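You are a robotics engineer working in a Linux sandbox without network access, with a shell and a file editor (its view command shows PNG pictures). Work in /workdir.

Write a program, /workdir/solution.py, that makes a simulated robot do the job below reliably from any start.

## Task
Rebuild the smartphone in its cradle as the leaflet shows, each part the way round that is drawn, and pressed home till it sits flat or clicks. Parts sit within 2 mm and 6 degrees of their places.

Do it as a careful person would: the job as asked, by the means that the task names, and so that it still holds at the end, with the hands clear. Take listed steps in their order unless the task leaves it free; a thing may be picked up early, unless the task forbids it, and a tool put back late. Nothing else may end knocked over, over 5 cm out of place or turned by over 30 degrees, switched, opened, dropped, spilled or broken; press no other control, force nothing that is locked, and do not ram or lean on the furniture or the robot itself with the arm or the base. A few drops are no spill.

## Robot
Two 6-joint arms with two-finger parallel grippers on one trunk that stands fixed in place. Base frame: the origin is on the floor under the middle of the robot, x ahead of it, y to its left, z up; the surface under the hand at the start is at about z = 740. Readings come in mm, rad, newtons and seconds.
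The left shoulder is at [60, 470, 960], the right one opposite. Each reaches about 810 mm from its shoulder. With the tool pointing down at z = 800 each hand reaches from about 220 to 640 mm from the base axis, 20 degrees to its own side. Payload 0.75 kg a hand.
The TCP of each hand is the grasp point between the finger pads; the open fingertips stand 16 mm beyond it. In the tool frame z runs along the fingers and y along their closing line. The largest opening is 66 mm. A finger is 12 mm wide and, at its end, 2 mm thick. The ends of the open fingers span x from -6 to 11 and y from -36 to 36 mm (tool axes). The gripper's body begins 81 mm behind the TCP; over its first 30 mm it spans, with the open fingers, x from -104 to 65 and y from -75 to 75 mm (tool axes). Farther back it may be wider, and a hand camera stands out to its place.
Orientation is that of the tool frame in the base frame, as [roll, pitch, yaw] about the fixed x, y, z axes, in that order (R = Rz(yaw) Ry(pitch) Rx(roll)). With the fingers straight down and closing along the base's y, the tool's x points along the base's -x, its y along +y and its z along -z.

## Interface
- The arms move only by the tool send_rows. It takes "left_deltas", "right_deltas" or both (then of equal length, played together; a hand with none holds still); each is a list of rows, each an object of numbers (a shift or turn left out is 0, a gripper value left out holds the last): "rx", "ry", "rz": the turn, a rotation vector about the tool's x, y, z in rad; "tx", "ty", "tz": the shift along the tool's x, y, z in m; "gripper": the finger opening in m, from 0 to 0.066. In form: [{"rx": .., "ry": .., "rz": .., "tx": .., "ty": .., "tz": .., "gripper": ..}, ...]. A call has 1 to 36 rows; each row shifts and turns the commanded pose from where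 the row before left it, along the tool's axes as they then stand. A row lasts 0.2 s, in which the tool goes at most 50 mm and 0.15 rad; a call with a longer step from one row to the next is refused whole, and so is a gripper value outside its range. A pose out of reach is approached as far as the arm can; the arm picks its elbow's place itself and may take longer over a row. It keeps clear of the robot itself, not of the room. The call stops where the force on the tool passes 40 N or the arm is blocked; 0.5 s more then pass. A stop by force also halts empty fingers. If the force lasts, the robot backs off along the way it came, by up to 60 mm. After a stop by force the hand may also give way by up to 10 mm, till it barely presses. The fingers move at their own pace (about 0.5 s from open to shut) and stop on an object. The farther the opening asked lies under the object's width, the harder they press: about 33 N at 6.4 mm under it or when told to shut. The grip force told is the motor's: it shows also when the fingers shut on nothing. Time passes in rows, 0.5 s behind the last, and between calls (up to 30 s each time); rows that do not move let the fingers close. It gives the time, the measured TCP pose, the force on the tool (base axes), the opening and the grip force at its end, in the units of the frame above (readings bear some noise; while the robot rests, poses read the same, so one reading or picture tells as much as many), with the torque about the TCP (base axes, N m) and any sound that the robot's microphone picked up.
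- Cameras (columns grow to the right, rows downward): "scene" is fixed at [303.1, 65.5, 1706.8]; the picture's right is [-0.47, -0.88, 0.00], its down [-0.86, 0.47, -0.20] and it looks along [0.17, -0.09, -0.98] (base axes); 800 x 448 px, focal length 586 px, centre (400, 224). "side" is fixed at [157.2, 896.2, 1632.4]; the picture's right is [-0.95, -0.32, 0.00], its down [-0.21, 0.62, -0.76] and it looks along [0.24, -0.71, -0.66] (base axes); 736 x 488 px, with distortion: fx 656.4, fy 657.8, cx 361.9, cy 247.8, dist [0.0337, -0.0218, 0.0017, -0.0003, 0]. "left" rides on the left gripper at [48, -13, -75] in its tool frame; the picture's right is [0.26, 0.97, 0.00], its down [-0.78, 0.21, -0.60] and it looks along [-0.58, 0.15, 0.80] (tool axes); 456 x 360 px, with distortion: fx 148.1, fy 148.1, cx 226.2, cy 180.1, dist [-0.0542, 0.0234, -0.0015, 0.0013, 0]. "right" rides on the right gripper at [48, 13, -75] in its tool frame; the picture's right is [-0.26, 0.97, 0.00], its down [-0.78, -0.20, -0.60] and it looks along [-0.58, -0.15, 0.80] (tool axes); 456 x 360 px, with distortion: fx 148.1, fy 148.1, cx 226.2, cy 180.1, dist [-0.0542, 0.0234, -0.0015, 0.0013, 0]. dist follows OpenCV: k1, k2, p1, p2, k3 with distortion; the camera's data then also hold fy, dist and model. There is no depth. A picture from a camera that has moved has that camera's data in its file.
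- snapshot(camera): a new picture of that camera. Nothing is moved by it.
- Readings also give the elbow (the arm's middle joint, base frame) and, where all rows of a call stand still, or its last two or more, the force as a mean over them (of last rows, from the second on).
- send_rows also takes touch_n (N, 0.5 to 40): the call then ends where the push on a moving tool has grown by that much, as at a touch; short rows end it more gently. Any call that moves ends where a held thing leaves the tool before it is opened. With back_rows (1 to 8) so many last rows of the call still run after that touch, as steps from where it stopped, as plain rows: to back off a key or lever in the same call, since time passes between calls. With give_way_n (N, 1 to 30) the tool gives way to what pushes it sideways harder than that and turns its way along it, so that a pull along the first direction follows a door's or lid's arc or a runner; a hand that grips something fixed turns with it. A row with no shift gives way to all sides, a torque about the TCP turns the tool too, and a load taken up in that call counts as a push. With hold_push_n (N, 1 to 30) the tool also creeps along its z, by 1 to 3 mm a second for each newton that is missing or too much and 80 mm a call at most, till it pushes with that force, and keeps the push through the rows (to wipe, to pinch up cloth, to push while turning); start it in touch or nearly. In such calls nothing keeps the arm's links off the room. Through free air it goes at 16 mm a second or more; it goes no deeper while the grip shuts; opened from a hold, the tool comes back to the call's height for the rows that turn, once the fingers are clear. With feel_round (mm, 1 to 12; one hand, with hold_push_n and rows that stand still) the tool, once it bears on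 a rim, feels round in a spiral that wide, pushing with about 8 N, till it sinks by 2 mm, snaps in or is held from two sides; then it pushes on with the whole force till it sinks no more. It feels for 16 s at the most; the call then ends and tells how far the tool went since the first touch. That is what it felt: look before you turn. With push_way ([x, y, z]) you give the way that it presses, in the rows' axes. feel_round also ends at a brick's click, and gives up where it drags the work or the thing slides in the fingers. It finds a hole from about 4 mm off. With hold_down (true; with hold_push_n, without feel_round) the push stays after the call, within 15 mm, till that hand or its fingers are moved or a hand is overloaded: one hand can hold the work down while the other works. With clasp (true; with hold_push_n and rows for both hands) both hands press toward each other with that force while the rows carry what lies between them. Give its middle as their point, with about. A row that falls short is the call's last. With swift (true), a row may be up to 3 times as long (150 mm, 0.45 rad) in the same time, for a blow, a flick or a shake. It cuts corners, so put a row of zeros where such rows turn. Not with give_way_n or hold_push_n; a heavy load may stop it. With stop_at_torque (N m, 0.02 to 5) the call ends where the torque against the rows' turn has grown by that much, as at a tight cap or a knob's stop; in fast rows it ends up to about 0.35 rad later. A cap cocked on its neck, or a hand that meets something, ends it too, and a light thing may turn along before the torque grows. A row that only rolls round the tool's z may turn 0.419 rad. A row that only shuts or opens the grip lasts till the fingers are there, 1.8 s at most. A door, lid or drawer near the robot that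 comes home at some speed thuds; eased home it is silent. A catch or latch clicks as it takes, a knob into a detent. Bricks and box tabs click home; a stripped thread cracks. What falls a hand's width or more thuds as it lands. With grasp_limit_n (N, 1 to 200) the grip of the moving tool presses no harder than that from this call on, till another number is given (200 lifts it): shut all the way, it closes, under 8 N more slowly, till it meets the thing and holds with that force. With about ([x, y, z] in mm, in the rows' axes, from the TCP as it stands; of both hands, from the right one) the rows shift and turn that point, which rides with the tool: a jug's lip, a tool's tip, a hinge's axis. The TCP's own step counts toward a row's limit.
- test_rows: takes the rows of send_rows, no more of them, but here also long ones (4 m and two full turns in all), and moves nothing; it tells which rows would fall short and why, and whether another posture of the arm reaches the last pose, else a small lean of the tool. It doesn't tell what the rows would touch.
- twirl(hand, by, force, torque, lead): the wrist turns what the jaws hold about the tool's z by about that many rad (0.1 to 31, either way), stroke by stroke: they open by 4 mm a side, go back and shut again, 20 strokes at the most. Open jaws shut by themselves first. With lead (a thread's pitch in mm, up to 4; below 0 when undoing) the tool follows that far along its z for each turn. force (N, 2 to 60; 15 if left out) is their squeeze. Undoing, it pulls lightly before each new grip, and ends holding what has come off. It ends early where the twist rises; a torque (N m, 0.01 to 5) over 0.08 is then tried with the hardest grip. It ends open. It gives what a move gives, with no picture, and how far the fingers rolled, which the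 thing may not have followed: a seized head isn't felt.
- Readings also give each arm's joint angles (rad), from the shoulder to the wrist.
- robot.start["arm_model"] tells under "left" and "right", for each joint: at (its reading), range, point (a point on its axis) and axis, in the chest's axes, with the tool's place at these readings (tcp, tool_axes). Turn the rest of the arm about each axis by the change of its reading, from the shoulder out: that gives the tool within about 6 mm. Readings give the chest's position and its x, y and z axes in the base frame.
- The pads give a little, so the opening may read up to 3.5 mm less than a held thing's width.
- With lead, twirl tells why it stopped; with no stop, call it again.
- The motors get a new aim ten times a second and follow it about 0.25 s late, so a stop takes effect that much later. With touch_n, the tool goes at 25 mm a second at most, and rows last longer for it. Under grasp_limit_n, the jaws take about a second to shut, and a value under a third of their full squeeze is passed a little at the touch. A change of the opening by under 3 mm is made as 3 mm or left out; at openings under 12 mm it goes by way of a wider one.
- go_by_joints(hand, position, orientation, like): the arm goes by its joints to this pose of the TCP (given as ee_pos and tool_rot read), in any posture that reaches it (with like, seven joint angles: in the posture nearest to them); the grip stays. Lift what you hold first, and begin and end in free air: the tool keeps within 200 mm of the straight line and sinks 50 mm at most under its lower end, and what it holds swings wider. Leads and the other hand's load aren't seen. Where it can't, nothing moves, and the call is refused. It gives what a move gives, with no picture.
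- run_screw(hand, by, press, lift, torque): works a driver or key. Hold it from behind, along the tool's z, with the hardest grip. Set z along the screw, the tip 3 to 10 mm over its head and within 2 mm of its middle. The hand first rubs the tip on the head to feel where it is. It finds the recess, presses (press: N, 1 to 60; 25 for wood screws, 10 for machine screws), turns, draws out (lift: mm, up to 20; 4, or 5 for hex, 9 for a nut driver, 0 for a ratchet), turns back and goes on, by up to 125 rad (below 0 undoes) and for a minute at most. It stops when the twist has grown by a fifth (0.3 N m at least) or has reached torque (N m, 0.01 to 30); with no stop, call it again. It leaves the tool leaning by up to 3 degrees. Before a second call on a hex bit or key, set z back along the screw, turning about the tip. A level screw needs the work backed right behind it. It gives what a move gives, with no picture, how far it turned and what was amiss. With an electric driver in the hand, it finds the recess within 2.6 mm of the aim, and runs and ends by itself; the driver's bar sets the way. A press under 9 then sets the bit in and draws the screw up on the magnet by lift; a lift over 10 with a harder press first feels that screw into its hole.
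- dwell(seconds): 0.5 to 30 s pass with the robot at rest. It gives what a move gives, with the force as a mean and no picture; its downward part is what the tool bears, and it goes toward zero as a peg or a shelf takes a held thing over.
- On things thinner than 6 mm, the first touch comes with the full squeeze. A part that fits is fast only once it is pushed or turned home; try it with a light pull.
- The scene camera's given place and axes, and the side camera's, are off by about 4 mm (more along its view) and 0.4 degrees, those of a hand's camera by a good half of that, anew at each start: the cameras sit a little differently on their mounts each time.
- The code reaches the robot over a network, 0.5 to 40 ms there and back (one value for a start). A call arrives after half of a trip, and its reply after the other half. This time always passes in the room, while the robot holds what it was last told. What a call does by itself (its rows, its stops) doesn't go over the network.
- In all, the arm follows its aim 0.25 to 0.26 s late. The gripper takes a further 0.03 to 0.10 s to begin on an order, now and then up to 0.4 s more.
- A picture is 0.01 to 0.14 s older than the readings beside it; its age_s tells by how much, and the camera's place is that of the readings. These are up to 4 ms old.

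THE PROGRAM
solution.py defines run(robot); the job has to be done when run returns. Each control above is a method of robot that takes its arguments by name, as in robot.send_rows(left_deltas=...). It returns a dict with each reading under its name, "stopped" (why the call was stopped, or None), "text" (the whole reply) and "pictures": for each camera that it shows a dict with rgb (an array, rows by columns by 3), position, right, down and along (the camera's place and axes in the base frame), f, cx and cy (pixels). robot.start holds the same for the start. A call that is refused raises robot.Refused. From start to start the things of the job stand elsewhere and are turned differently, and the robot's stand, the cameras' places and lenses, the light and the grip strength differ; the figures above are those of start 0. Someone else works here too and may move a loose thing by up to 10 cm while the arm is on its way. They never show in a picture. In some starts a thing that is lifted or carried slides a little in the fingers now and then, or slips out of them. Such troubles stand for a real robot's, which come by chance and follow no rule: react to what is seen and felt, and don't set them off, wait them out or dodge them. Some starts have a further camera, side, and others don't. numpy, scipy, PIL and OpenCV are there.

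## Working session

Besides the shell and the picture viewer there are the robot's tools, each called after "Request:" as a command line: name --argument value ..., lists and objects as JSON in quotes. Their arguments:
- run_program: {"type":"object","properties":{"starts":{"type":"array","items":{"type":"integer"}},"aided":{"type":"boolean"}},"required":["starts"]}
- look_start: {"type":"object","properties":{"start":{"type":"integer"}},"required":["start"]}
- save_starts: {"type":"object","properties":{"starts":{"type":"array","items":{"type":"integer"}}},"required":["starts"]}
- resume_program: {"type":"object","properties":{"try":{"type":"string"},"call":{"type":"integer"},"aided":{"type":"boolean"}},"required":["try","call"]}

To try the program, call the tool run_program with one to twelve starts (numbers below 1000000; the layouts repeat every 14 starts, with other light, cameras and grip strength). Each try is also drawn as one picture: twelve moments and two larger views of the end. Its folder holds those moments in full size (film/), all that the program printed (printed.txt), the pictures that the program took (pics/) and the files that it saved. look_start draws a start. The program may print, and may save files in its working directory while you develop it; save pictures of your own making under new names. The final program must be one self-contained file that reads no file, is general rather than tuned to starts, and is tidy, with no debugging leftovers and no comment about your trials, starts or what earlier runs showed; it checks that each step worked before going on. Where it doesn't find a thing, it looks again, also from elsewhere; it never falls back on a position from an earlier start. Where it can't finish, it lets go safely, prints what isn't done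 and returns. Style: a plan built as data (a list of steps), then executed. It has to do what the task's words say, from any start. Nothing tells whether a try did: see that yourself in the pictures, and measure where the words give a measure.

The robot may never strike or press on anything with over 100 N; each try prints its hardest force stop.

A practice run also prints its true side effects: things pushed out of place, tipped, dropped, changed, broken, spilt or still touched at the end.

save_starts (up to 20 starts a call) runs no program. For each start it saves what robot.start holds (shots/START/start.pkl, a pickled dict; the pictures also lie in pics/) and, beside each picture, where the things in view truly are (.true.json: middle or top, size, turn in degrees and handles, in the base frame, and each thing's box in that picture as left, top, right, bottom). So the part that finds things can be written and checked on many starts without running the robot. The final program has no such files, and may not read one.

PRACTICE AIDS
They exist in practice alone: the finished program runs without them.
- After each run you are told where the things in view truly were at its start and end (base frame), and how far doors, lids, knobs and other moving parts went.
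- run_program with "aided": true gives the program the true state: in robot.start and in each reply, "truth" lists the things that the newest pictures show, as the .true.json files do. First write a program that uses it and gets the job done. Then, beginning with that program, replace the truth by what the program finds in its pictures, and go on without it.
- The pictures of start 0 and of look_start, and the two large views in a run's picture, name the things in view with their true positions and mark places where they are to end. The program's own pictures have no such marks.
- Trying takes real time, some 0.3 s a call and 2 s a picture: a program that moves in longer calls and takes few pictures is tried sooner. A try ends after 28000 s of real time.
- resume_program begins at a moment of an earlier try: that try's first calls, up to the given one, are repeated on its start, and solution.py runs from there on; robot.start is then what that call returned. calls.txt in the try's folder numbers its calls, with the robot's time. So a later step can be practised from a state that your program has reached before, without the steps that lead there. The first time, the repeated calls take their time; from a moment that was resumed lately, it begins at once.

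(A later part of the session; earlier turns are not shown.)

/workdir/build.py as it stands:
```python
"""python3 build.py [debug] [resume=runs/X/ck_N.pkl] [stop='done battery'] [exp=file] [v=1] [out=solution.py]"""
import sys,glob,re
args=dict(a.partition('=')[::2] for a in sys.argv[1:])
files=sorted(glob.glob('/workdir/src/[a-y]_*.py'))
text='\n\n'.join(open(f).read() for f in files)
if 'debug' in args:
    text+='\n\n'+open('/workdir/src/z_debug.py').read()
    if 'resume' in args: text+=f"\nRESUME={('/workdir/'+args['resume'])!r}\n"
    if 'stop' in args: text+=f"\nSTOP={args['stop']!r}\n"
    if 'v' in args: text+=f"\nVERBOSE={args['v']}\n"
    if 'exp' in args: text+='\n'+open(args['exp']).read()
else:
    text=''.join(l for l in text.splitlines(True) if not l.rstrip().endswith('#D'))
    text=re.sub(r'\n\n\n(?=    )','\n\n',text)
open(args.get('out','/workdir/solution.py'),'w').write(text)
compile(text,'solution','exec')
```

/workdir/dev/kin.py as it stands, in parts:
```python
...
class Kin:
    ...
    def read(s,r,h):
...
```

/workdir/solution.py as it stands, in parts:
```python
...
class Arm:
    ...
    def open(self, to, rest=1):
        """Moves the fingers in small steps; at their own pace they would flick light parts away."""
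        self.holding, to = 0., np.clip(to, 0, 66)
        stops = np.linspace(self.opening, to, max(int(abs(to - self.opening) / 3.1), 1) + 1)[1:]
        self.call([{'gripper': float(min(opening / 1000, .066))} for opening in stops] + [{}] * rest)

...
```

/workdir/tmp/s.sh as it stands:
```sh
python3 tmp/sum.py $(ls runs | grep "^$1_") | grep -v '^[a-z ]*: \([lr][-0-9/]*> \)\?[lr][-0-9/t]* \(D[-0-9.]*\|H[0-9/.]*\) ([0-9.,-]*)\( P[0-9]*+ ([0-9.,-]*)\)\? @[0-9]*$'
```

Request:
run_program --starts '[136,137,138,139,140,141,142,143,144,145,146,147]' --aided true

```text
start 136: the program ran to its end; ended at 1252 s after 709 calls; force stops 0; side effects: none; picture: runs/102_start136/film.png
truly, at the start (base frame, mm): screen frame middle [549.0, 208.0, 756.0], turned -69.0 degrees; earpiece middle [535.0, -189.0, 755.0], turned -98.0 degrees; loudspeaker middle [499.0, -58.0, 756.0], turned -98.0 degrees; vibration unit middle [481.0, -181.0, 756.0], turned -98.0 degrees; main board middle [421.0, 159.0, 755.0], turned -69.0 degrees; flat battery pack middle [390.0, 244.0, 756.0], turned -69.0 degrees; main camera middle [553.0, -66.0, 756.0], turned -98.0 degrees; wide camera middle [544.0, -127.0, 756.0], turned -98.0 degrees; charging socket block middle [490.0, -120.0, 756.0], turned -98.0 degrees; chip shield middle [440.0, -77.0, 754.0], turned -98.0 degrees; card reader middle [430.0, -146.0, 754.0], turned -98.0 degrees; board cover middle [386.0, -59.0, 754.0], turned -98.0 degrees; speaker cover middle [373.0, -148.0, 754.0], turned -98.0 degrees; back cover middle [519.0, 349.0, 750.0], turned -104.0 degrees; wide parts mat middle [485.0, 232.0, 746.0], turned -69.0 degrees; module mat middle [460.0, -115.0, 746.0], turned -98.0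 degrees
truly, at the end (base frame, mm): screen frame middle [540.0, 45.0, 761.0], turned -90.0 degrees; earpiece middle [596.0, 27.0, 764.0], turned -90.0 degrees; loudspeaker middle [488.0, 61.0, 765.0], turned -90.0 degrees; vibration unit middle [488.0, 23.0, 765.0], turned -89.0 degrees; main board middle [572.0, 45.0, 764.0], turned -90.0 degrees; flat battery pack middle [529.0, 45.0, 765.0], turned -90.0 degrees; main camera middle [594.0, 65.0, 766.0], turned -90.0 degrees; wide camera middle [595.0, 48.0, 765.0], turned -91.0 degrees; charging socket block middle [489.0, 39.0, 765.0], turned -90.0 degrees; chip shield middle [572.0, 57.0, 766.0], turned -92.0 degrees; card reader middle [572.0, 31.0, 766.0], turned -90.0 degrees; board cover middle [572.0, 45.0, 768.0], turned -90.0 degrees; speaker cover middle [489.0, 45.0, 768.0], turned -94.0 degrees; back cover middle [540.0, 45.0, 766.0], turned -90.0 degrees; wide plug middle [355.0, -458.0, 744.0], turned -90.0 degrees; wide parts mat middle [485.0, 231.0, 746.0], turned -69.0 degrees
FINISHED
END calls 709 pictures 176 cpu 163

start 137: the program ran to its end; ended at 1268 s after 727 calls; force stops 0; side effects: none; picture: runs/102_start137/film.png
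truly, at the start (base frame, mm): screen frame middle [532.0, 211.0, 756.0], turned -79.0 degrees; earpiece middle [618.0, -236.0, 755.0], turned -80.0 degrees; loudspeaker middle [542.0, -124.0, 756.0], turned -80.0 degrees; vibration unit middle [564.0, -246.0, 756.0], turned -80.0 degrees; main board middle [398.0, 186.0, 755.0], turned -79.0 degrees; flat battery pack middle [381.0, 274.0, 756.0], turned -79.0 degrees; main camera middle [596.0, -114.0, 756.0], turned -80.0 degrees; wide camera middle [607.0, -175.0, 756.0], turned -80.0 degrees; charging socket block middle [553.0, -185.0, 756.0], turned -80.0 degrees; chip shield middle [493.0, -161.0, 754.0], turned -80.0 degrees; card reader middle [505.0, -229.0, 754.0], turned -80.0 degrees; board cover middle [435.0, -161.0, 754.0], turned -80.0 degrees; speaker cover middle [451.0, -249.0, 754.0], turned -80.0 degrees; back cover middle [471.0, 386.0, 748.0], turned 11.0 degrees; module mat middle [523.0, -191.0, 746.0], turned -80.0 degrees; wide plug middle [355.0, -458.0, 744.0], turned -90.0 degrees
truly, at the end (base frame, mm): screen frame middle [540.0, 45.0, 761.0], turned -90.0 degrees; earpiece middle [596.0, 27.0, 764.0], turned -90.0 degrees; loudspeaker middle [489.0, 60.0, 765.0], turned -90.0 degrees; vibration unit middle [489.0, 24.0, 765.0], turned -91.0 degrees; main board middle [572.0, 45.0, 764.0], turned -90.0 degrees; flat battery pack middle [528.0, 45.0, 765.0], turned -90.0 degrees; main camera middle [594.0, 65.0, 766.0], turned -92.0 degrees; wide camera middle [595.0, 48.0, 765.0], turned -91.0 degrees; charging socket block middle [488.0, 39.0, 765.0], turned -91.0 degrees; chip shield middle [572.0, 56.0, 766.0], turned -91.0 degrees; card reader middle [572.0, 31.0,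 766.0], turned -90.0 degrees; board cover middle [572.0, 45.0, 768.0], turned -90.0 degrees; speaker cover middle [488.0, 45.0, 768.0], turned -91.0 degrees; back cover middle [540.0, 45.0, 766.0], turned -90.0 degrees; wide plug middle [355.0, -458.0, 744.0], turned -90.0 degrees; wide parts mat middle [473.0, 246.0, 746.0], turned -79.0 degrees
FINISHED
END calls 727 pictures 178 cpu 165

start 138: the program ran to its end; ended at 1356 s after 785 calls; force stops 0; side effects: none; picture: runs/102_start138/film.png
truly, at the start (base frame, mm): screen frame middle [522.0, 228.0, 756.0], turned -100.0 degrees; earpiece middle [538.0, -220.0, 755.0], turned -104.0 degrees; loudspeaker middle [515.0, -86.0, 756.0], turned -104.0 degrees; vibration unit middle [484.0, -206.0, 756.0], turned -104.0 degrees; main board middle [387.0, 252.0, 755.0], turned -100.0 degrees; flat battery pack middle [403.0, 340.0, 756.0], turned -100.0 degrees; main camera middle [568.0, -100.0, 756.0], turned -104.0 degrees; wide camera middle [553.0, -160.0, 756.0], turned -104.0 degrees; charging socket block middle [500.0, -146.0, 756.0], turned -104.0 degrees; chip shield middle [455.0, -99.0, 754.0], turned -104.0 degrees; card reader middle [438.0, -167.0, 754.0], turned -104.0 degrees; board cover middle [402.0, -75.0, 754.0], turned -104.0 degrees; speaker cover middle [380.0, -162.0, 754.0], turned -104.0 degrees; back cover middle [548.0, 383.0, 749.0], turned -79.0 degrees; wide parts mat middle [479.0, 281.0, 746.0], turned -100.0 degrees; module mat middle [470.0, -139.0, 746.0], turned -104.0 degrees
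truly, at the end (base frame, mm): screen frame middle [540.0, 45.0, 761.0], turned -90.0 degrees; earpiece middle [596.0, 27.0, 764.0], turned -90.0 degrees; loudspeaker middle [489.0, 60.0, 765.0], turned -90.0 degrees; vibration unit middle [489.0, 23.0, 765.0], turned -90.0 degrees; main board middle [572.0, 45.0, 764.0], turned -90.0 degrees; flat battery pack middle [529.0, 45.0, 765.0], turned -90.0 degrees; main camera middle [594.0, 65.0, 766.0], turned -90.0 degrees; wide camera middle [595.0, 48.0, 765.0], turned -91.0 degrees; charging socket block middle [489.0, 39.0, 765.0], turned -90.0 degrees; chip shield middle [572.0, 56.0, 766.0], turned -91.0 degrees; card reader middle [572.0, 31.0, 766.0], turned -92.0 degrees; board cover middle [572.0, 45.0, 768.0], turned -90.0 degrees; speaker cover middle [489.0, 45.0, 768.0], turned -90.0 degrees; back cover middle [540.0, 45.0, 766.0], turned -90.0 degrees; wide plug middle [355.0, -458.0, 744.0], turned -90.0 degrees; wide parts mat middle [479.0, 281.0, 746.0], turned -100.0 degrees
FINISHED
END calls 785 pictures 180 cpu 165

start 139: the program ran to its end; ended at 1481 s after 813 calls; force stops 0; side effects: none; picture: runs/102_start139/film.png
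truly, at the start (base frame, mm): screen frame middle [551.0, 244.0, 756.0], turned -99.0 degrees; earpiece middle [559.0, -238.0, 755.0], turned -93.0 degrees; loudspeaker middle [510.0, -112.0, 756.0], turned -93.0 degrees; vibration unit middle [504.0, -236.0, 756.0], turned -93.0 degrees; main board middle [416.0, 266.0, 755.0], turned -99.0 degrees; flat battery pack middle [430.0, 355.0, 756.0], turned -99.0 degrees; main camera middle [565.0, -114.0, 756.0], turned -93.0 degrees; wide camera middle [562.0, -176.0, 756.0], turned -93.0 degrees; charging socket block middle [507.0, -174.0, 756.0], turned -93.0 degrees; chip shield middle [454.0, -136.0, 754.0], turned -93.0 degrees; card reader middle [451.0, -206.0, 754.0], turned -93.0 degrees; board cover middle [397.0, -124.0, 754.0], turned -93.0 degrees; speaker cover middle [393.0, -213.0, 754.0], turned -93.0 degrees; back cover middle [603.0, 405.0, 748.0], turned 37.0 degrees; module mat middle [477.0, -172.0, 746.0], turned -93.0 degrees; wide parts mat middle [507.0, 297.0, 746.0], turned -99.0 degrees
truly, at the end (base frame, mm): screen frame middle [540.0, 45.0, 761.0], turned -90.0 degrees; earpiece middle [596.0, 27.0, 764.0], turned -90.0 degrees; loudspeaker middle [488.0, 60.0, 765.0], turned -90.0 degrees; vibration unit middle [488.0, 24.0, 765.0], turned -90.0 degrees; main board middle [572.0, 45.0, 764.0], turned -90.0 degrees; flat battery pack middle [529.0, 45.0, 765.0], turned -90.0 degrees; main camera middle [594.0, 64.0, 766.0], turned -89.0 degrees; wide camera middle [595.0, 48.0, 765.0], turned -90.0 degrees; charging socket block middle [488.0, 39.0, 765.0], turned -90.0 degrees; chip shield middle [572.0, 56.0, 766.0], turned -91.0 degrees; card reader middle [572.0, 31.0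, 766.0], turned -91.0 degrees; board cover middle [572.0, 45.0, 768.0], turned -91.0 degrees; speaker cover middle [488.0, 45.0, 768.0], turned -90.0 degrees; back cover middle [540.0, 45.0, 766.0], turned -90.0 degrees; wide plug middle [354.0, -458.0, 744.0], turned -90.0 degrees; wide parts mat middle [507.0, 297.0, 746.0], turned -99.0 degrees
FINISHED
END calls 813 pictures 202 cpu 203

start 140: the program ran to its end; ended at 1303 s after 745 calls; force stops 0; side effects: none; picture: runs/102_start140/film.png
truly, at the start (base frame, mm): screen frame middle [553.0, 212.0, 756.0], turned -92.0 degrees; earpiece middle [559.0, -226.0, 755.0], turned -86.0 degrees; loudspeaker middle [496.0, -106.0, 756.0], turned -86.0 degrees; vibration unit middle [504.0, -230.0, 756.0], turned -86.0 degrees; main board middle [416.0, 217.0, 755.0], turned -92.0 degrees; flat battery pack middle [420.0, 307.0, 756.0], turned -92.0 degrees; main camera middle [551.0, -102.0, 756.0], turned -86.0 degrees; wide camera middle [555.0, -164.0, 756.0], turned -86.0 degrees; charging socket block middle [500.0, -168.0, 756.0], turned -86.0 degrees; chip shield middle [443.0, -137.0, 754.0], turned -86.0 degrees; card reader middle [447.0, -207.0, 754.0], turned -86.0 degrees; board cover middle [385.0, -131.0, 754.0], turned -86.0 degrees; speaker cover middle [391.0, -220.0, 754.0], turned -86.0 degrees; back cover middle [399.0, 62.0, 744.0], turned 5.0 degrees; module mat middle [470.0, -170.0, 746.0], turned -86.0 degrees; wide plug middle [355.0, -458.0, 744.0], turned -90.0 degrees
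truly, at the end (base frame, mm): screen frame middle [540.0, 45.0, 761.0], turned -90.0 degrees; earpiece middle [596.0, 27.0, 764.0], turned -90.0 degrees; loudspeaker middle [488.0, 61.0, 765.0], turned -90.0 degrees; vibration unit middle [488.0, 24.0, 765.0], turned -90.0 degrees; main board middle [572.0, 45.0, 764.0], turned -90.0 degrees; flat battery pack middle [529.0, 45.0, 765.0], turned -90.0 degrees; main camera middle [594.0, 65.0, 766.0], turned -90.0 degrees; wide camera middle [595.0, 48.0, 765.0], turned -91.0 degrees; charging socket block middle [488.0, 39.0, 765.0], turned -89.0 degrees; chip shield middle [572.0, 56.0, 766.0], turned -93.0 degrees; card reader middle [572.0, 31.0, 766.0], turned -90.0 degrees; board cover middle [572.0, 45.0, 768.0], turned -89.0 degrees; speaker cover middle [488.0, 45.0, 768.0], turned -89.0 degrees; back cover middle [540.0, 45.0, 766.0], turned -90.0 degrees; wide plug middle [355.0, -458.0, 744.0], turned -90.0 degrees; wide parts mat middle [503.0, 259.0, 746.0], turned -92.0 degrees
FINISHED
END calls 745 pictures 200 cpu 182

start 141: the program ran to its end; ended at 1310 s after 765 calls; force stops 0; side effects: none; picture: runs/102_start141/film.png
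truly, at the start (base frame, mm): screen frame middle [525.0, 181.0, 756.0], turned -90.0 degrees; earpiece middle [600.0, -229.0, 755.0], turned -86.0 degrees; loudspeaker middle [536.0, -109.0, 756.0], turned -86.0 degrees; vibration unit middle [545.0, -233.0, 756.0], turned -86.0 degrees; main board middle [388.0, 181.0, 755.0], turned -90.0 degrees; flat battery pack middle [388.0, 271.0, 756.0], turned -90.0 degrees; main camera middle [591.0, -105.0, 756.0], turned -86.0 degrees; wide camera middle [595.0, -167.0, 756.0], turned -86.0 degrees; charging socket block middle [540.0, -171.0, 756.0], turned -86.0 degrees; chip shield middle [483.0, -140.0, 754.0], turned -86.0 degrees; card reader middle [488.0, -210.0, 754.0], turned -86.0 degrees; board cover middle [425.0, -134.0, 754.0], turned -86.0 degrees; speaker cover middle [432.0, -224.0, 754.0], turned -86.0 degrees; back cover middle [562.0, 311.0, 750.0], turned 135.0 degrees; wide parts mat middle [473.0, 226.0, 746.0], turned -90.0 degrees; module mat middle [510.0, -173.0, 746.0], turned -86.0 degrees
truly, at the end (base frame, mm): screen frame middle [540.0, 45.0, 761.0], turned -90.0 degrees; earpiece middle [596.0, 27.0, 764.0], turned -90.0 degrees; loudspeaker middle [489.0, 61.0, 765.0], turned -90.0 degrees; vibration unit middle [489.0, 24.0, 765.0], turned -90.0 degrees; main board middle [572.0, 45.0, 764.0], turned -90.0 degrees; flat battery pack middle [529.0, 45.0, 765.0], turned -90.0 degrees; main camera middle [594.0, 64.0, 766.0], turned -90.0 degrees; wide camera middle [595.0, 48.0, 765.0], turned -91.0 degrees; charging socket block middle [488.0, 39.0, 765.0], turned -90.0 degrees; chip shield middle [572.0, 56.0, 766.0], turned -92.0 degrees; card reader middle [572.0, 31.0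, 766.0], turned -91.0 degrees; board cover middle [572.0, 45.0, 768.0], turned -90.0 degrees; speaker cover middle [488.0, 45.0, 768.0], turned -92.0 degrees; back cover middle [540.0, 45.0, 766.0], turned -90.0 degrees; wide plug middle [354.0, -458.0, 744.0], turned -90.0 degrees; wide parts mat middle [473.0, 226.0, 746.0], turned -90.0 degrees
FINISHED
END calls 765 pictures 193 cpu 179

start 142: the program ran to its end; ended at 1049 s after 631 calls; force stops 0; side effects: none; picture: runs/102_start142/film.png
truly, at the start (base frame, mm): screen frame middle [552.0, 103.0, 756.0], turned -78.0 degrees; earpiece middle [548.0, -359.0, 755.0], turned -104.0 degrees; loudspeaker middle [526.0, -225.0, 756.0], turned -104.0 degrees; vibration unit middle [495.0, -345.0, 756.0], turned -104.0 degrees; main board middle [418.0, 75.0, 755.0], turned -78.0 degrees; flat battery pack middle [400.0, 163.0, 756.0], turned -78.0 degrees; main camera middle [579.0, -239.0, 756.0], turned -104.0 degrees; wide camera middle [564.0, -299.0, 756.0], turned -104.0 degrees; charging socket block middle [510.0, -285.0, 756.0], turned -104.0 degrees; chip shield middle [466.0, -238.0, 754.0], turned -104.0 degrees; card reader middle [448.0, -306.0, 754.0], turned -104.0 degrees; board cover middle [413.0, -214.0, 754.0], turned -104.0 degrees; speaker cover middle [391.0, -301.0, 754.0], turned -104.0 degrees; back cover middle [525.0, 219.0, 750.0], turned -93.0 degrees; module mat middle [481.0, -278.0, 746.0], turned -104.0 degrees; wide plug middle [354.0, -558.0, 744.0], turned -90.0 degrees
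truly, at the end (base frame, mm): screen frame middle [540.0, -55.0, 761.0], turned -90.0 degrees; earpiece middle [596.0, -72.0, 764.0], turned -90.0 degrees; loudspeaker middle [488.0, -39.0, 765.0], turned -90.0 degrees; vibration unit middle [488.0, -76.0, 765.0], turned -90.0 degrees; main board middle [572.0, -54.0, 764.0], turned -90.0 degrees; flat battery pack middle [528.0, -55.0, 765.0], turned -90.0 degrees; main camera middle [594.0, -35.0, 766.0], turned -90.0 degrees; wide camera middle [595.0, -52.0, 765.0], turned -90.0 degrees; charging socket block middle [488.0, -60.0, 765.0], turned -91.0 degrees; chip shield middle [572.0, -43.0, 766.0], turned -91.0 degrees; card reader middle [572.0, -68.0, 766.0], turned -91.0 degrees; board cover middle [572.0, -55.0, 768.0], turned -91.0 degrees; speaker cover middle [488.0, -55.0, 768.0], turned -90.0 degrees; back cover middle [540.0, -55.0, 766.0], turned -90.0 degrees; power button middle [385.0, 470.0, 754.0], turned -90.0 degrees; module mat middle [481.0, -278.0, 746.0], turned -104.0 degrees
FINISHED
END calls 631 pictures 171 cpu 151

start 143: the program ran to its end; ended at 1456 s after 827 calls; force stops 0; side effects: none; picture: runs/102_start143/film.png
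truly, at the start (base frame, mm): screen frame middle [570.0, 210.0, 756.0], turned -80.0 degrees; earpiece middle [604.0, -277.0, 755.0], turned -97.0 degrees; loudspeaker middle [564.0, -147.0, 756.0], turned -97.0 degrees; vibration unit middle [549.0, -270.0, 756.0], turned -97.0 degrees; main board middle [435.0, 186.0, 755.0], turned -80.0 degrees; flat battery pack middle [419.0, 274.0, 756.0], turned -80.0 degrees; main camera middle [619.0, -154.0, 756.0], turned -97.0 degrees; wide camera middle [611.0, -216.0, 756.0], turned -97.0 degrees; charging socket block middle [557.0, -209.0, 756.0], turned -97.0 degrees; chip shield middle [506.0, -167.0, 754.0], turned -97.0 degrees; card reader middle [498.0, -237.0, 754.0], turned -97.0 degrees; board cover middle [451.0, -151.0, 754.0], turned -97.0 degrees; speaker cover middle [440.0, -240.0, 754.0], turned -97.0 degrees; back cover middle [595.0, 354.0, 748.0], turned 80.0 degrees; module mat middle [527.0, -205.0, 746.0], turned -97.0 degrees; wide plug middle [354.0, -458.0, 744.0], turned -90.0 degrees
truly, at the end (base frame, mm): screen frame middle [540.0, 45.0, 761.0], turned -90.0 degrees; earpiece middle [596.0, 27.0, 764.0], turned -91.0 degrees; loudspeaker middle [488.0, 61.0, 765.0], turned -90.0 degrees; vibration unit middle [488.0, 24.0, 765.0], turned -91.0 degrees; main board middle [572.0, 45.0, 764.0], turned -90.0 degrees; flat battery pack middle [529.0, 45.0, 765.0], turned -90.0 degrees; main camera middle [594.0, 64.0, 766.0], turned -90.0 degrees; wide camera middle [595.0, 48.0, 765.0], turned -90.0 degrees; charging socket block middle [488.0, 39.0, 765.0], turned -90.0 degrees; chip shield middle [572.0, 57.0, 766.0], turned -92.0 degrees; card reader middle [572.0, 31.0,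 766.0], turned -91.0 degrees; board cover middle [572.0, 45.0, 768.0], turned -90.0 degrees; speaker cover middle [488.0, 45.0, 768.0], turned -90.0 degrees; back cover middle [540.0, 45.0, 766.0], turned -90.0 degrees; wide plug middle [354.0, -458.0, 744.0], turned -90.0 degrees; wide parts mat middle [510.0, 245.0, 746.0], turned -80.0 degrees
FINISHED
END calls 827 pictures 185 cpu 173

start 144: the program ran to its end; ended at 1106 s after 648 calls; force stops 0; side effects: none; picture: runs/102_start144/film.png
truly, at the start (base frame, mm): screen frame middle [570.0, 149.0, 756.0], turned -84.0 degrees; earpiece middle [553.0, -305.0, 755.0], turned -104.0 degrees; loudspeaker middle [530.0, -172.0, 756.0], turned -104.0 degrees; vibration unit middle [500.0, -292.0, 756.0], turned -104.0 degrees; main board middle [434.0, 136.0, 755.0], turned -84.0 degrees; flat battery pack middle [425.0, 225.0, 756.0], turned -84.0 degrees; main camera middle [583.0, -185.0, 756.0], turned -104.0 degrees; wide camera middle [568.0, -245.0, 756.0], turned -104.0 degrees; charging socket block middle [515.0, -232.0, 756.0], turned -104.0 degrees; chip shield middle [470.0, -184.0, 754.0], turned -104.0 degrees; card reader middle [453.0, -252.0, 754.0], turned -104.0 degrees; board cover middle [417.0, -161.0, 754.0], turned -104.0 degrees; speaker cover middle [395.0, -248.0, 754.0], turned -104.0 degrees; back cover middle [534.0, 320.0, 748.0], turned 64.0 degrees; module mat middle [486.0, -224.0, 746.0], turned -104.0 degrees; wide plug middle [354.0, -508.0, 744.0], turned -90.0 degrees
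truly, at the end (base frame, mm): screen frame middle [540.0, -5.0, 761.0], turned -90.0 degrees; earpiece middle [596.0, -22.0, 764.0], turned -90.0 degrees; loudspeaker middle [489.0, 11.0, 765.0], turned -90.0 degrees; vibration unit middle [489.0, -26.0, 765.0], turned -90.0 degrees; main board middle [572.0, -5.0, 764.0], turned -90.0 degrees; flat battery pack middle [529.0, -5.0, 765.0], turned -90.0 degrees; main camera middle [594.0, 15.0, 766.0], turned -90.0 degrees; wide camera middle [595.0, -2.0, 765.0], turned -90.0 degrees; charging socket block middle [489.0, -10.0, 765.0], turned -90.0 degrees; chip shield middle [572.0, 6.0, 766.0], turned -91.0 degrees; card reader middle [572.0, -19.0, 766.0], turned -88.0 degrees; board cover middle [572.0, -5.0, 768.0], turned -90.0 degrees; speaker cover middle [489.0, -5.0, 768.0], turned -91.0 degrees; back cover middle [540.0, -5.0, 766.0], turned -90.0 degrees; wide plug middle [354.0, -508.0, 744.0], turned -90.0 degrees; module mat middle [486.0, -224.0, 746.0], turned -104.0 degrees
FINISHED
END calls 648 pictures 166 cpu 150

start 145: the program ran to its end; ended at 1259 s after 733 calls; force stops 0; side effects: none; picture: runs/102_start145/film.png
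truly, at the start (base frame, mm): screen frame middle [545.0, 153.0, 756.0], turned -80.0 degrees; earpiece middle [625.0, -315.0, 755.0], turned -86.0 degrees; loudspeaker middle [562.0, -195.0, 756.0], turned -86.0 degrees; vibration unit middle [570.0, -318.0, 756.0], turned -86.0 degrees; main board middle [410.0, 129.0, 755.0], turned -80.0 degrees; flat battery pack middle [394.0, 217.0, 756.0], turned -80.0 degrees; main camera middle [616.0, -191.0, 756.0], turned -86.0 degrees; wide camera middle [621.0, -253.0, 756.0], turned -86.0 degrees; charging socket block middle [566.0, -257.0, 756.0], turned -86.0 degrees; chip shield middle [509.0, -226.0, 754.0], turned -86.0 degrees; card reader middle [514.0, -295.0, 754.0], turned -86.0 degrees; board cover middle [451.0, -220.0, 754.0], turned -86.0 degrees; speaker cover middle [457.0, -309.0, 754.0], turned -86.0 degrees; back cover middle [559.0, 280.0, 750.0], turned 121.0 degrees; wide parts mat middle [485.0, 188.0, 746.0], turned -80.0 degrees; wide plug middle [354.0, -558.0, 744.0], turned -90.0 degrees
truly, at the end (base frame, mm): screen frame middle [540.0, -55.0, 761.0], turned -90.0 degrees; earpiece middle [596.0, -72.0, 764.0], turned -90.0 degrees; loudspeaker middle [488.0, -40.0, 765.0], turned -90.0 degrees; vibration unit middle [488.0, -76.0, 765.0], turned -90.0 degrees; main board middle [572.0, -55.0, 764.0], turned -90.0 degrees; flat battery pack middle [528.0, -55.0, 765.0], turned -90.0 degrees; main camera middle [594.0, -35.0, 766.0], turned -92.0 degrees; wide camera middle [595.0, -52.0, 765.0], turned -90.0 degrees; charging socket block middle [488.0, -61.0, 765.0], turned -91.0 degrees; chip shield middle [572.0, -44.0, 766.0], turned -90.0 degrees; card reader middle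 [572.0, -69.0, 766.0], turned -90.0 degrees; board cover middle [572.0, -55.0, 768.0], turned -90.0 degrees; speaker cover middle [488.0, -55.0, 768.0], turned -90.0 degrees; back cover middle [540.0, -55.0, 766.0], turned -90.0 degrees; top cap middle [444.0, 505.0, 751.0], turned -90.0 degrees; module mat middle [538.0, -258.0, 746.0], turned -86.0 degrees
FINISHED
END calls 733 pictures 186 cpu 162

start 146: the program ran to its end; ended at 1387 s after 798 calls; force stops 0; side effects: none; picture: runs/102_start146/film.png
truly, at the start (base frame, mm): screen frame middle [540.0, 188.0, 756.0], turned -101.0 degrees; earpiece middle [575.0, -265.0, 755.0], turned -100.0 degrees; loudspeaker middle [542.0, -134.0, 756.0], turned -100.0 degrees; vibration unit middle [521.0, -256.0, 756.0], turned -100.0 degrees; main board middle [405.0, 215.0, 755.0], turned -101.0 degrees; flat battery pack middle [423.0, 303.0, 756.0], turned -101.0 degrees; main camera middle [596.0, -143.0, 756.0], turned -100.0 degrees; wide camera middle [585.0, -204.0, 756.0], turned -100.0 degrees; charging socket block middle [531.0, -195.0, 756.0], turned -100.0 degrees; chip shield middle [483.0, -151.0, 754.0], turned -100.0 degrees; card reader middle [471.0, -220.0, 754.0], turned -100.0 degrees; board cover middle [428.0, -131.0, 754.0], turned -100.0 degrees; speaker cover middle [413.0, -220.0, 754.0], turned -100.0 degrees; back cover middle [523.0, 305.0, 750.0], turned -15.0 degrees; module mat middle [501.0, -190.0, 746.0], turned -100.0 degrees; wide plug middle [354.0, -458.0, 744.0], turned -90.0 degrees
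truly, at the end (base frame, mm): screen frame middle [540.0, 45.0, 761.0], turned -90.0 degrees; earpiece middle [596.0, 27.0, 764.0], turned -90.0 degrees; loudspeaker middle [489.0, 60.0, 765.0], turned -90.0 degrees; vibration unit middle [489.0, 24.0, 765.0], turned -90.0 degrees; main board middle [572.0, 45.0, 764.0], turned -90.0 degrees; flat battery pack middle [529.0, 45.0, 765.0], turned -90.0 degrees; main camera middle [594.0, 65.0, 766.0], turned -89.0 degrees; wide camera middle [595.0, 48.0, 765.0], turned -90.0 degrees; charging socket block middle [489.0, 39.0, 765.0], turned -90.0 degrees; chip shield middle [572.0, 56.0, 766.0], turned -92.0 degrees; card reader middle [572.0, 31.0, 766.0], turned -91.0 degrees; board cover middle [572.0, 45.0, 768.0], turned -90.0 degrees; speaker cover middle [489.0, 45.0, 768.0], turned -90.0 degrees; back cover middle [540.0, 45.0, 766.0], turned -90.0 degrees; wide plug middle [354.0, -458.0, 744.0], turned -90.0 degrees; wide parts mat middle [498.0, 242.0, 746.0], turned -101.0 degrees
FINISHED
END calls 798 pictures 203 cpu 188

start 147: the program ran to its end; ended at 2128 s after 1220 calls; force stops 0; side effects: none; picture: runs/102_start147/film.png
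truly, at the start (base frame, mm): screen frame middle [565.0, 200.0, 756.0], turned -94.0 degrees; earpiece middle [579.0, -274.0, 755.0], turned -95.0 degrees; loudspeaker middle [535.0, -146.0, 756.0], turned -95.0 degrees; vibration unit middle [524.0, -270.0, 756.0], turned -95.0 degrees; main board middle [429.0, 211.0, 755.0], turned -94.0 degrees; flat battery pack middle [436.0, 300.0, 756.0], turned -94.0 degrees; main camera middle [590.0, -151.0, 756.0], turned -95.0 degrees; wide camera middle [584.0, -213.0, 756.0], turned -95.0 degrees; charging socket block middle [529.0, -208.0, 756.0], turned -95.0 degrees; chip shield middle [478.0, -168.0, 754.0], turned -95.0 degrees; card reader middle [472.0, -238.0, 754.0], turned -95.0 degrees; board cover middle [422.0, -153.0, 754.0], turned -95.0 degrees; speaker cover middle [414.0, -243.0, 754.0], turned -95.0 degrees; back cover middle [496.0, 121.0, 750.0], turned -102.0 degrees; wide plug middle [354.0, -458.0, 744.0], turned -90.0 degrees; module mat middle [500.0, -205.0, 746.0], turned -95.0 degrees
truly, at the end (base frame, mm): screen frame middle [540.0, 45.0, 761.0], turned -90.0 degrees; earpiece middle [596.0, 27.0, 764.0], turned -90.0 degrees; loudspeaker middle [489.0, 60.0, 765.0], turned -90.0 degrees; vibration unit middle [488.0, 24.0, 765.0], turned -90.0 degrees; main board middle [572.0, 45.0, 764.0], turned -90.0 degrees; flat battery pack middle [529.0, 45.0, 765.0], turned -90.0 degrees; main camera middle [594.0, 64.0, 766.0], turned -90.0 degrees; wide camera middle [595.0, 48.0, 765.0], turned -90.0 degrees; charging socket block middle [489.0, 39.0, 765.0], turned -90.0 degrees; chip shield middle [572.0, 56.0, 766.0], turned -88.0 degrees; card reader middle [572.0, 31.0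, 766.0], turned -92.0 degrees; board cover middle [572.0, 45.0, 768.0], turned -89.0 degrees; speaker cover middle [489.0, 45.0, 768.0], turned -89.0 degrees; back cover middle [540.0, 45.0, 766.0], turned -90.0 degrees; wide plug middle [354.0, -458.0, 744.0], turned -90.0 degrees; wide parts mat middle [517.0, 249.0, 746.0], turned -94.0 degrees
FINISHED
END calls 1220 pictures 336 cpu 360
```

```bash
cd /workdir; sh tmp/s.sh 102 | sed 's/<stopped  (): the held thing left t> //g' | cut -c1-420 | grep -v FINISHED; grep -E "speaker cover|push|HOVER sp" runs/102_start136/trace.txt | grep -vE "see |OFFSET|ends|candidate" | awk '/LEG speaker/{f=1} f' | head -16 | cut -c1-140
```

```text
== 102_start136
card read: r0/28> l0/36t0 found l-90/36t4 H0/0.0 (0.6,1.8) P7+ (0.3,0.5) @439
== 102_start137
wide came: r0/28> l0/36t0 H2/0.8 (0.4,1.5) P17- (1.1,2.1) P12+ (0.4,0.3) @171
== 102_start138
earpiece: r0/28> l0/28t0 found l0/28t0 D0.6 (0.4,0.3) @98
main boar: l0/28t0 D-1.4 D-0.8 (0.3,-0.1) @426
== 102_start139
screen fr: l0/28t0 DROP@25 found l0/28t0 H1/0.0 (0.5,0.3) @65
battery: l-90/28> BACKMOVED l-90/28> DROP@545 found l0/28t0 D0.2 (0.2,0.6) @579
board cov: r0/28> l0/36t0 found (0.4,0.3) @672
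back cove: l0/28t0 found (0.3,0.6) @746
== 102_start140
screen fr: l0/28t0 DROP@24 found l0/28t0 H2/0.0 (0.4,0.3) @56
wide came: r0/28> l0/36t4 found l-91/37t10 H0/0.0 (0.2,1.2) P12+ (0.3,0.2) @175
== 102_start141
vibration: r0/28t0 D-3.3 D-0.5 (0.5,0.5) @258
battery: l0/28t0 DROP@514 found l0/28t0 DROP@527 found l0/28t0 DROP@546 found N (2.2,2.1)[y-2 t2] l0/28t0 D-0.3 (0.2,0.6) @592
== 102_start142
screen fr: l0/28> r0/28t0 found r0/28t0 H1/0.0 (0.5,0.2) @57
loudspeak: r0/28t0 D-1.9 D-0.3 (0.3,0.0) @244
== 102_start143
main boar: l0/28t0 D-8.2 D-5.5 D-4.8 SHIFT l0/28t0 D-0.3 (0.4,-0.3) @458
== 102_start144
main boar: l0/36t10 D-1.0 D-0.6 (0.3,0.4) @333
chip shie: r0/36t12 MISS-6 r90/36t14 H2/0.0 (0.5,1.3) P7+ (0.4,0.3) @433
== 102_start145
loudspeak: r0/28t0 DROP@217 found r0/-44> MISS-6 r-90/-44> r180/28> r90/10t0 D-0.7 (0.2,0.2) @294
chip shie: r0/36t0 H0/2.4 (1.5,1.1)[y6 t1] r0/36t0 H4/1.8 (0.3,1.3) P7+ (0.1,0.2) @512
== 102_start146
back cove: l0/28t0 DROP@687 found (0.4,0.4) @700
back cove: l0/28t0 (0.4,1.2) @716
back cove: l0/28> MISS-5 l0/28> l0/28t0 H0/0.0 (0.7,0.1) P22+ (0.7,-1.0) @797
== 102_start147
wide came: r0/28> l0/36t0 H0/0.7 (0.4,1.8) P17- (0.9,1.8) P17+ (0.6,0.6) @162
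chip shie: r0/28> l0/28t0 H2/1.4 (1.3,1.5)[y-5 t0] l0/28t0 H1/0.8 (0.7,1.9)[y0 t2] P17+ (0.7,0.3)[y0 t2] @529
  ? mai (3.9,2.8) l0/28t0 MISS-4 l0/36t0 D0.4 mai (0.1,0.3) @579
speaker c: r0/36t4 DROP@636 found (0.5,-0.5) @645
speaker c: r91/27> DROP@666 found r-1/31t4 MISS-4 (0.5,-0.4) @687
speaker c: r0/36t4 DROP@709 found l0/28> l0/-44> MISS-2 l0/-44> MISS-2 l0/-44> MISS-2 l90/-44> l0/28> l0/-36> MISS-2 l0/-44> DROP@793 found (0.4,0.5) @804
speaker c: l0/36t0 MISS-4 (0.3,0.6) @832
speaker c: r0/36t4 MISS4 (0.2,0.3) @866
speaker c: r0/28t6 MISS3 (1.0,-0.0) @901
speaker c: r90/28> l0/28t0 H4/0.0 (2.6,2.0) l0/28> (0.2,0.5) @986
  ? mai (1.2,0.4) @1041
board cov: r0/28> l0/36t0 MISS-5 (0.9,0.4) @1079
  ? bat (3.3,3.5) l0/28t0 D0.5 bat (0.3,1.5) @1167
  ? bat (0.3,1.4) @1173
LEG speaker cover right cost 4.1 heading 0 lean 36 tilt [0. 4.]
CK 550 held speaker cover t=982 truth [371.0, -149.0, 781.0] yaw -99.0 tilt 0 [780.0, 781.0]
  HOVER speaker cover 4 lift 0.0 [ 0.22 -0.35  3.38] [68.  1. -1.]
  INSPECT speaker cover 3 [-0.57 -0.24  0.51 -1.8  45.49  0.82] misfit [0.6  0.96]
CK 571 placed speaker cover t=1019 truth [488.0, 45.0, 770.0] yaw -90.0 tilt 0 [769.0, 770.0]
   push 7 [ 0.32 -1.06  0.45] F [-2.9  3.6  9.5] aim1 0.818 False
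   push 12 [ 0.37 -1.    0.91] F [ 1.4 -2.  15.2] aim1 0.832 False
   push 17 [ 0.41 -1.16  1.79] F [ 4.9 -6.1 17. ] aim1 0.847 True
  PRESSED speaker cover 17 True
  INSPECT speaker cover 3 [ -0.32  -0.09  -0.56  11.38 -10.35 -75.86] misfit [ 2.43 -0.14]
CK 586 placed speaker cover t=1043 truth [488.0, 45.0, 768.0] yaw -94.0 tilt 0 [768.0, 769.0]
CK 586 done speaker cover t=1043 truth [488.0, 45.0, 768.0] yaw -94.0 tilt 0 [768.0, 769.0]
   push 7 [0.61 0.44 0.63] F [-1.7  1.7  9.1] aim1 1.040 False
   push 12 [ 1.16 -0.02  1.11] F [ 1.2 -3.2 15.1] aim1 1.056 False
   push 17 [ 1.2  -0.15  2.26] F [-2.5  3.5 19.6] aim1 1.072 True
   push 7 [ 0.04 -0.74  0.77] F [-1.7  3.  10.7] aim1 0.940 False
```

```bash
cd /workdir; python3 build.py; cp solution.py tmp/solution_103.py; wc -l solution.py; grep -nE "note\(|checkpoint|#D|pickle|open\(|truth|import " solution.py | grep -v "arm.open\|def open"; python3 -m pyflakes solution.py 2>&1 | head; awk 'length>140' solution.py | wc -l; python3 - <<'EOF'
import ast,collections
src=open('/workdir/solution.py').read(); t=ast.parse(src)
loads=collections.Counter(n.id for n in ast.walk(t) if isinstance(n,ast.Name) and isinstance(n.ctx,ast.Load))
attrs=collections.Counter(n.attr for n in ast.walk(t) if isinstance(n,ast.Attribute) and isinstance(n.ctx,ast.Load))
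for f in ast.walk(t):
    if isinstance(f,ast.FunctionDef):
        if not loads[f.name] and not attrs[f.name] and f.name not in('run','__init__'): print('unused def',f.name)
        st={n.id for n in ast.walk(f) if isinstance(n,ast.Name) and isinstance(n.ctx,ast.Store)}|{a.arg for a in f.args.args}
        ld={n.id for n in ast.walk(f) if isinstance(n,ast.Name) and isinstance(n.ctx,ast.Load)}
        if st-ld-{'_','self'}: print(f.name,st-ld-{'_','self'})
for n in t.body:
    if isinstance(n,ast.Assign):
        for x in ast.walk(n):
            if isinstance(x,ast.Name) and isinstance(x.ctx,ast.Store) and not loads[x.id]: print('unused',x.id)
print({n.attr for n in ast.walk(t) if isinstance(n,ast.Attribute) and isinstance(n.ctx,ast.Store)}-set(attrs))
EOF
```

```text
1698 solution.py
7:from collections import Counter, namedtuple
8:from contextlib import suppress
9:from copy import copy
10:from itertools import product
12:import cv2
13:import numpy as np
14:from scipy import ndimage
15:from scipy.spatial import ConvexHull
16:from scipy.spatial.transform import Rotation
python3.13: No module named pyflakes
1
{'low'}
```

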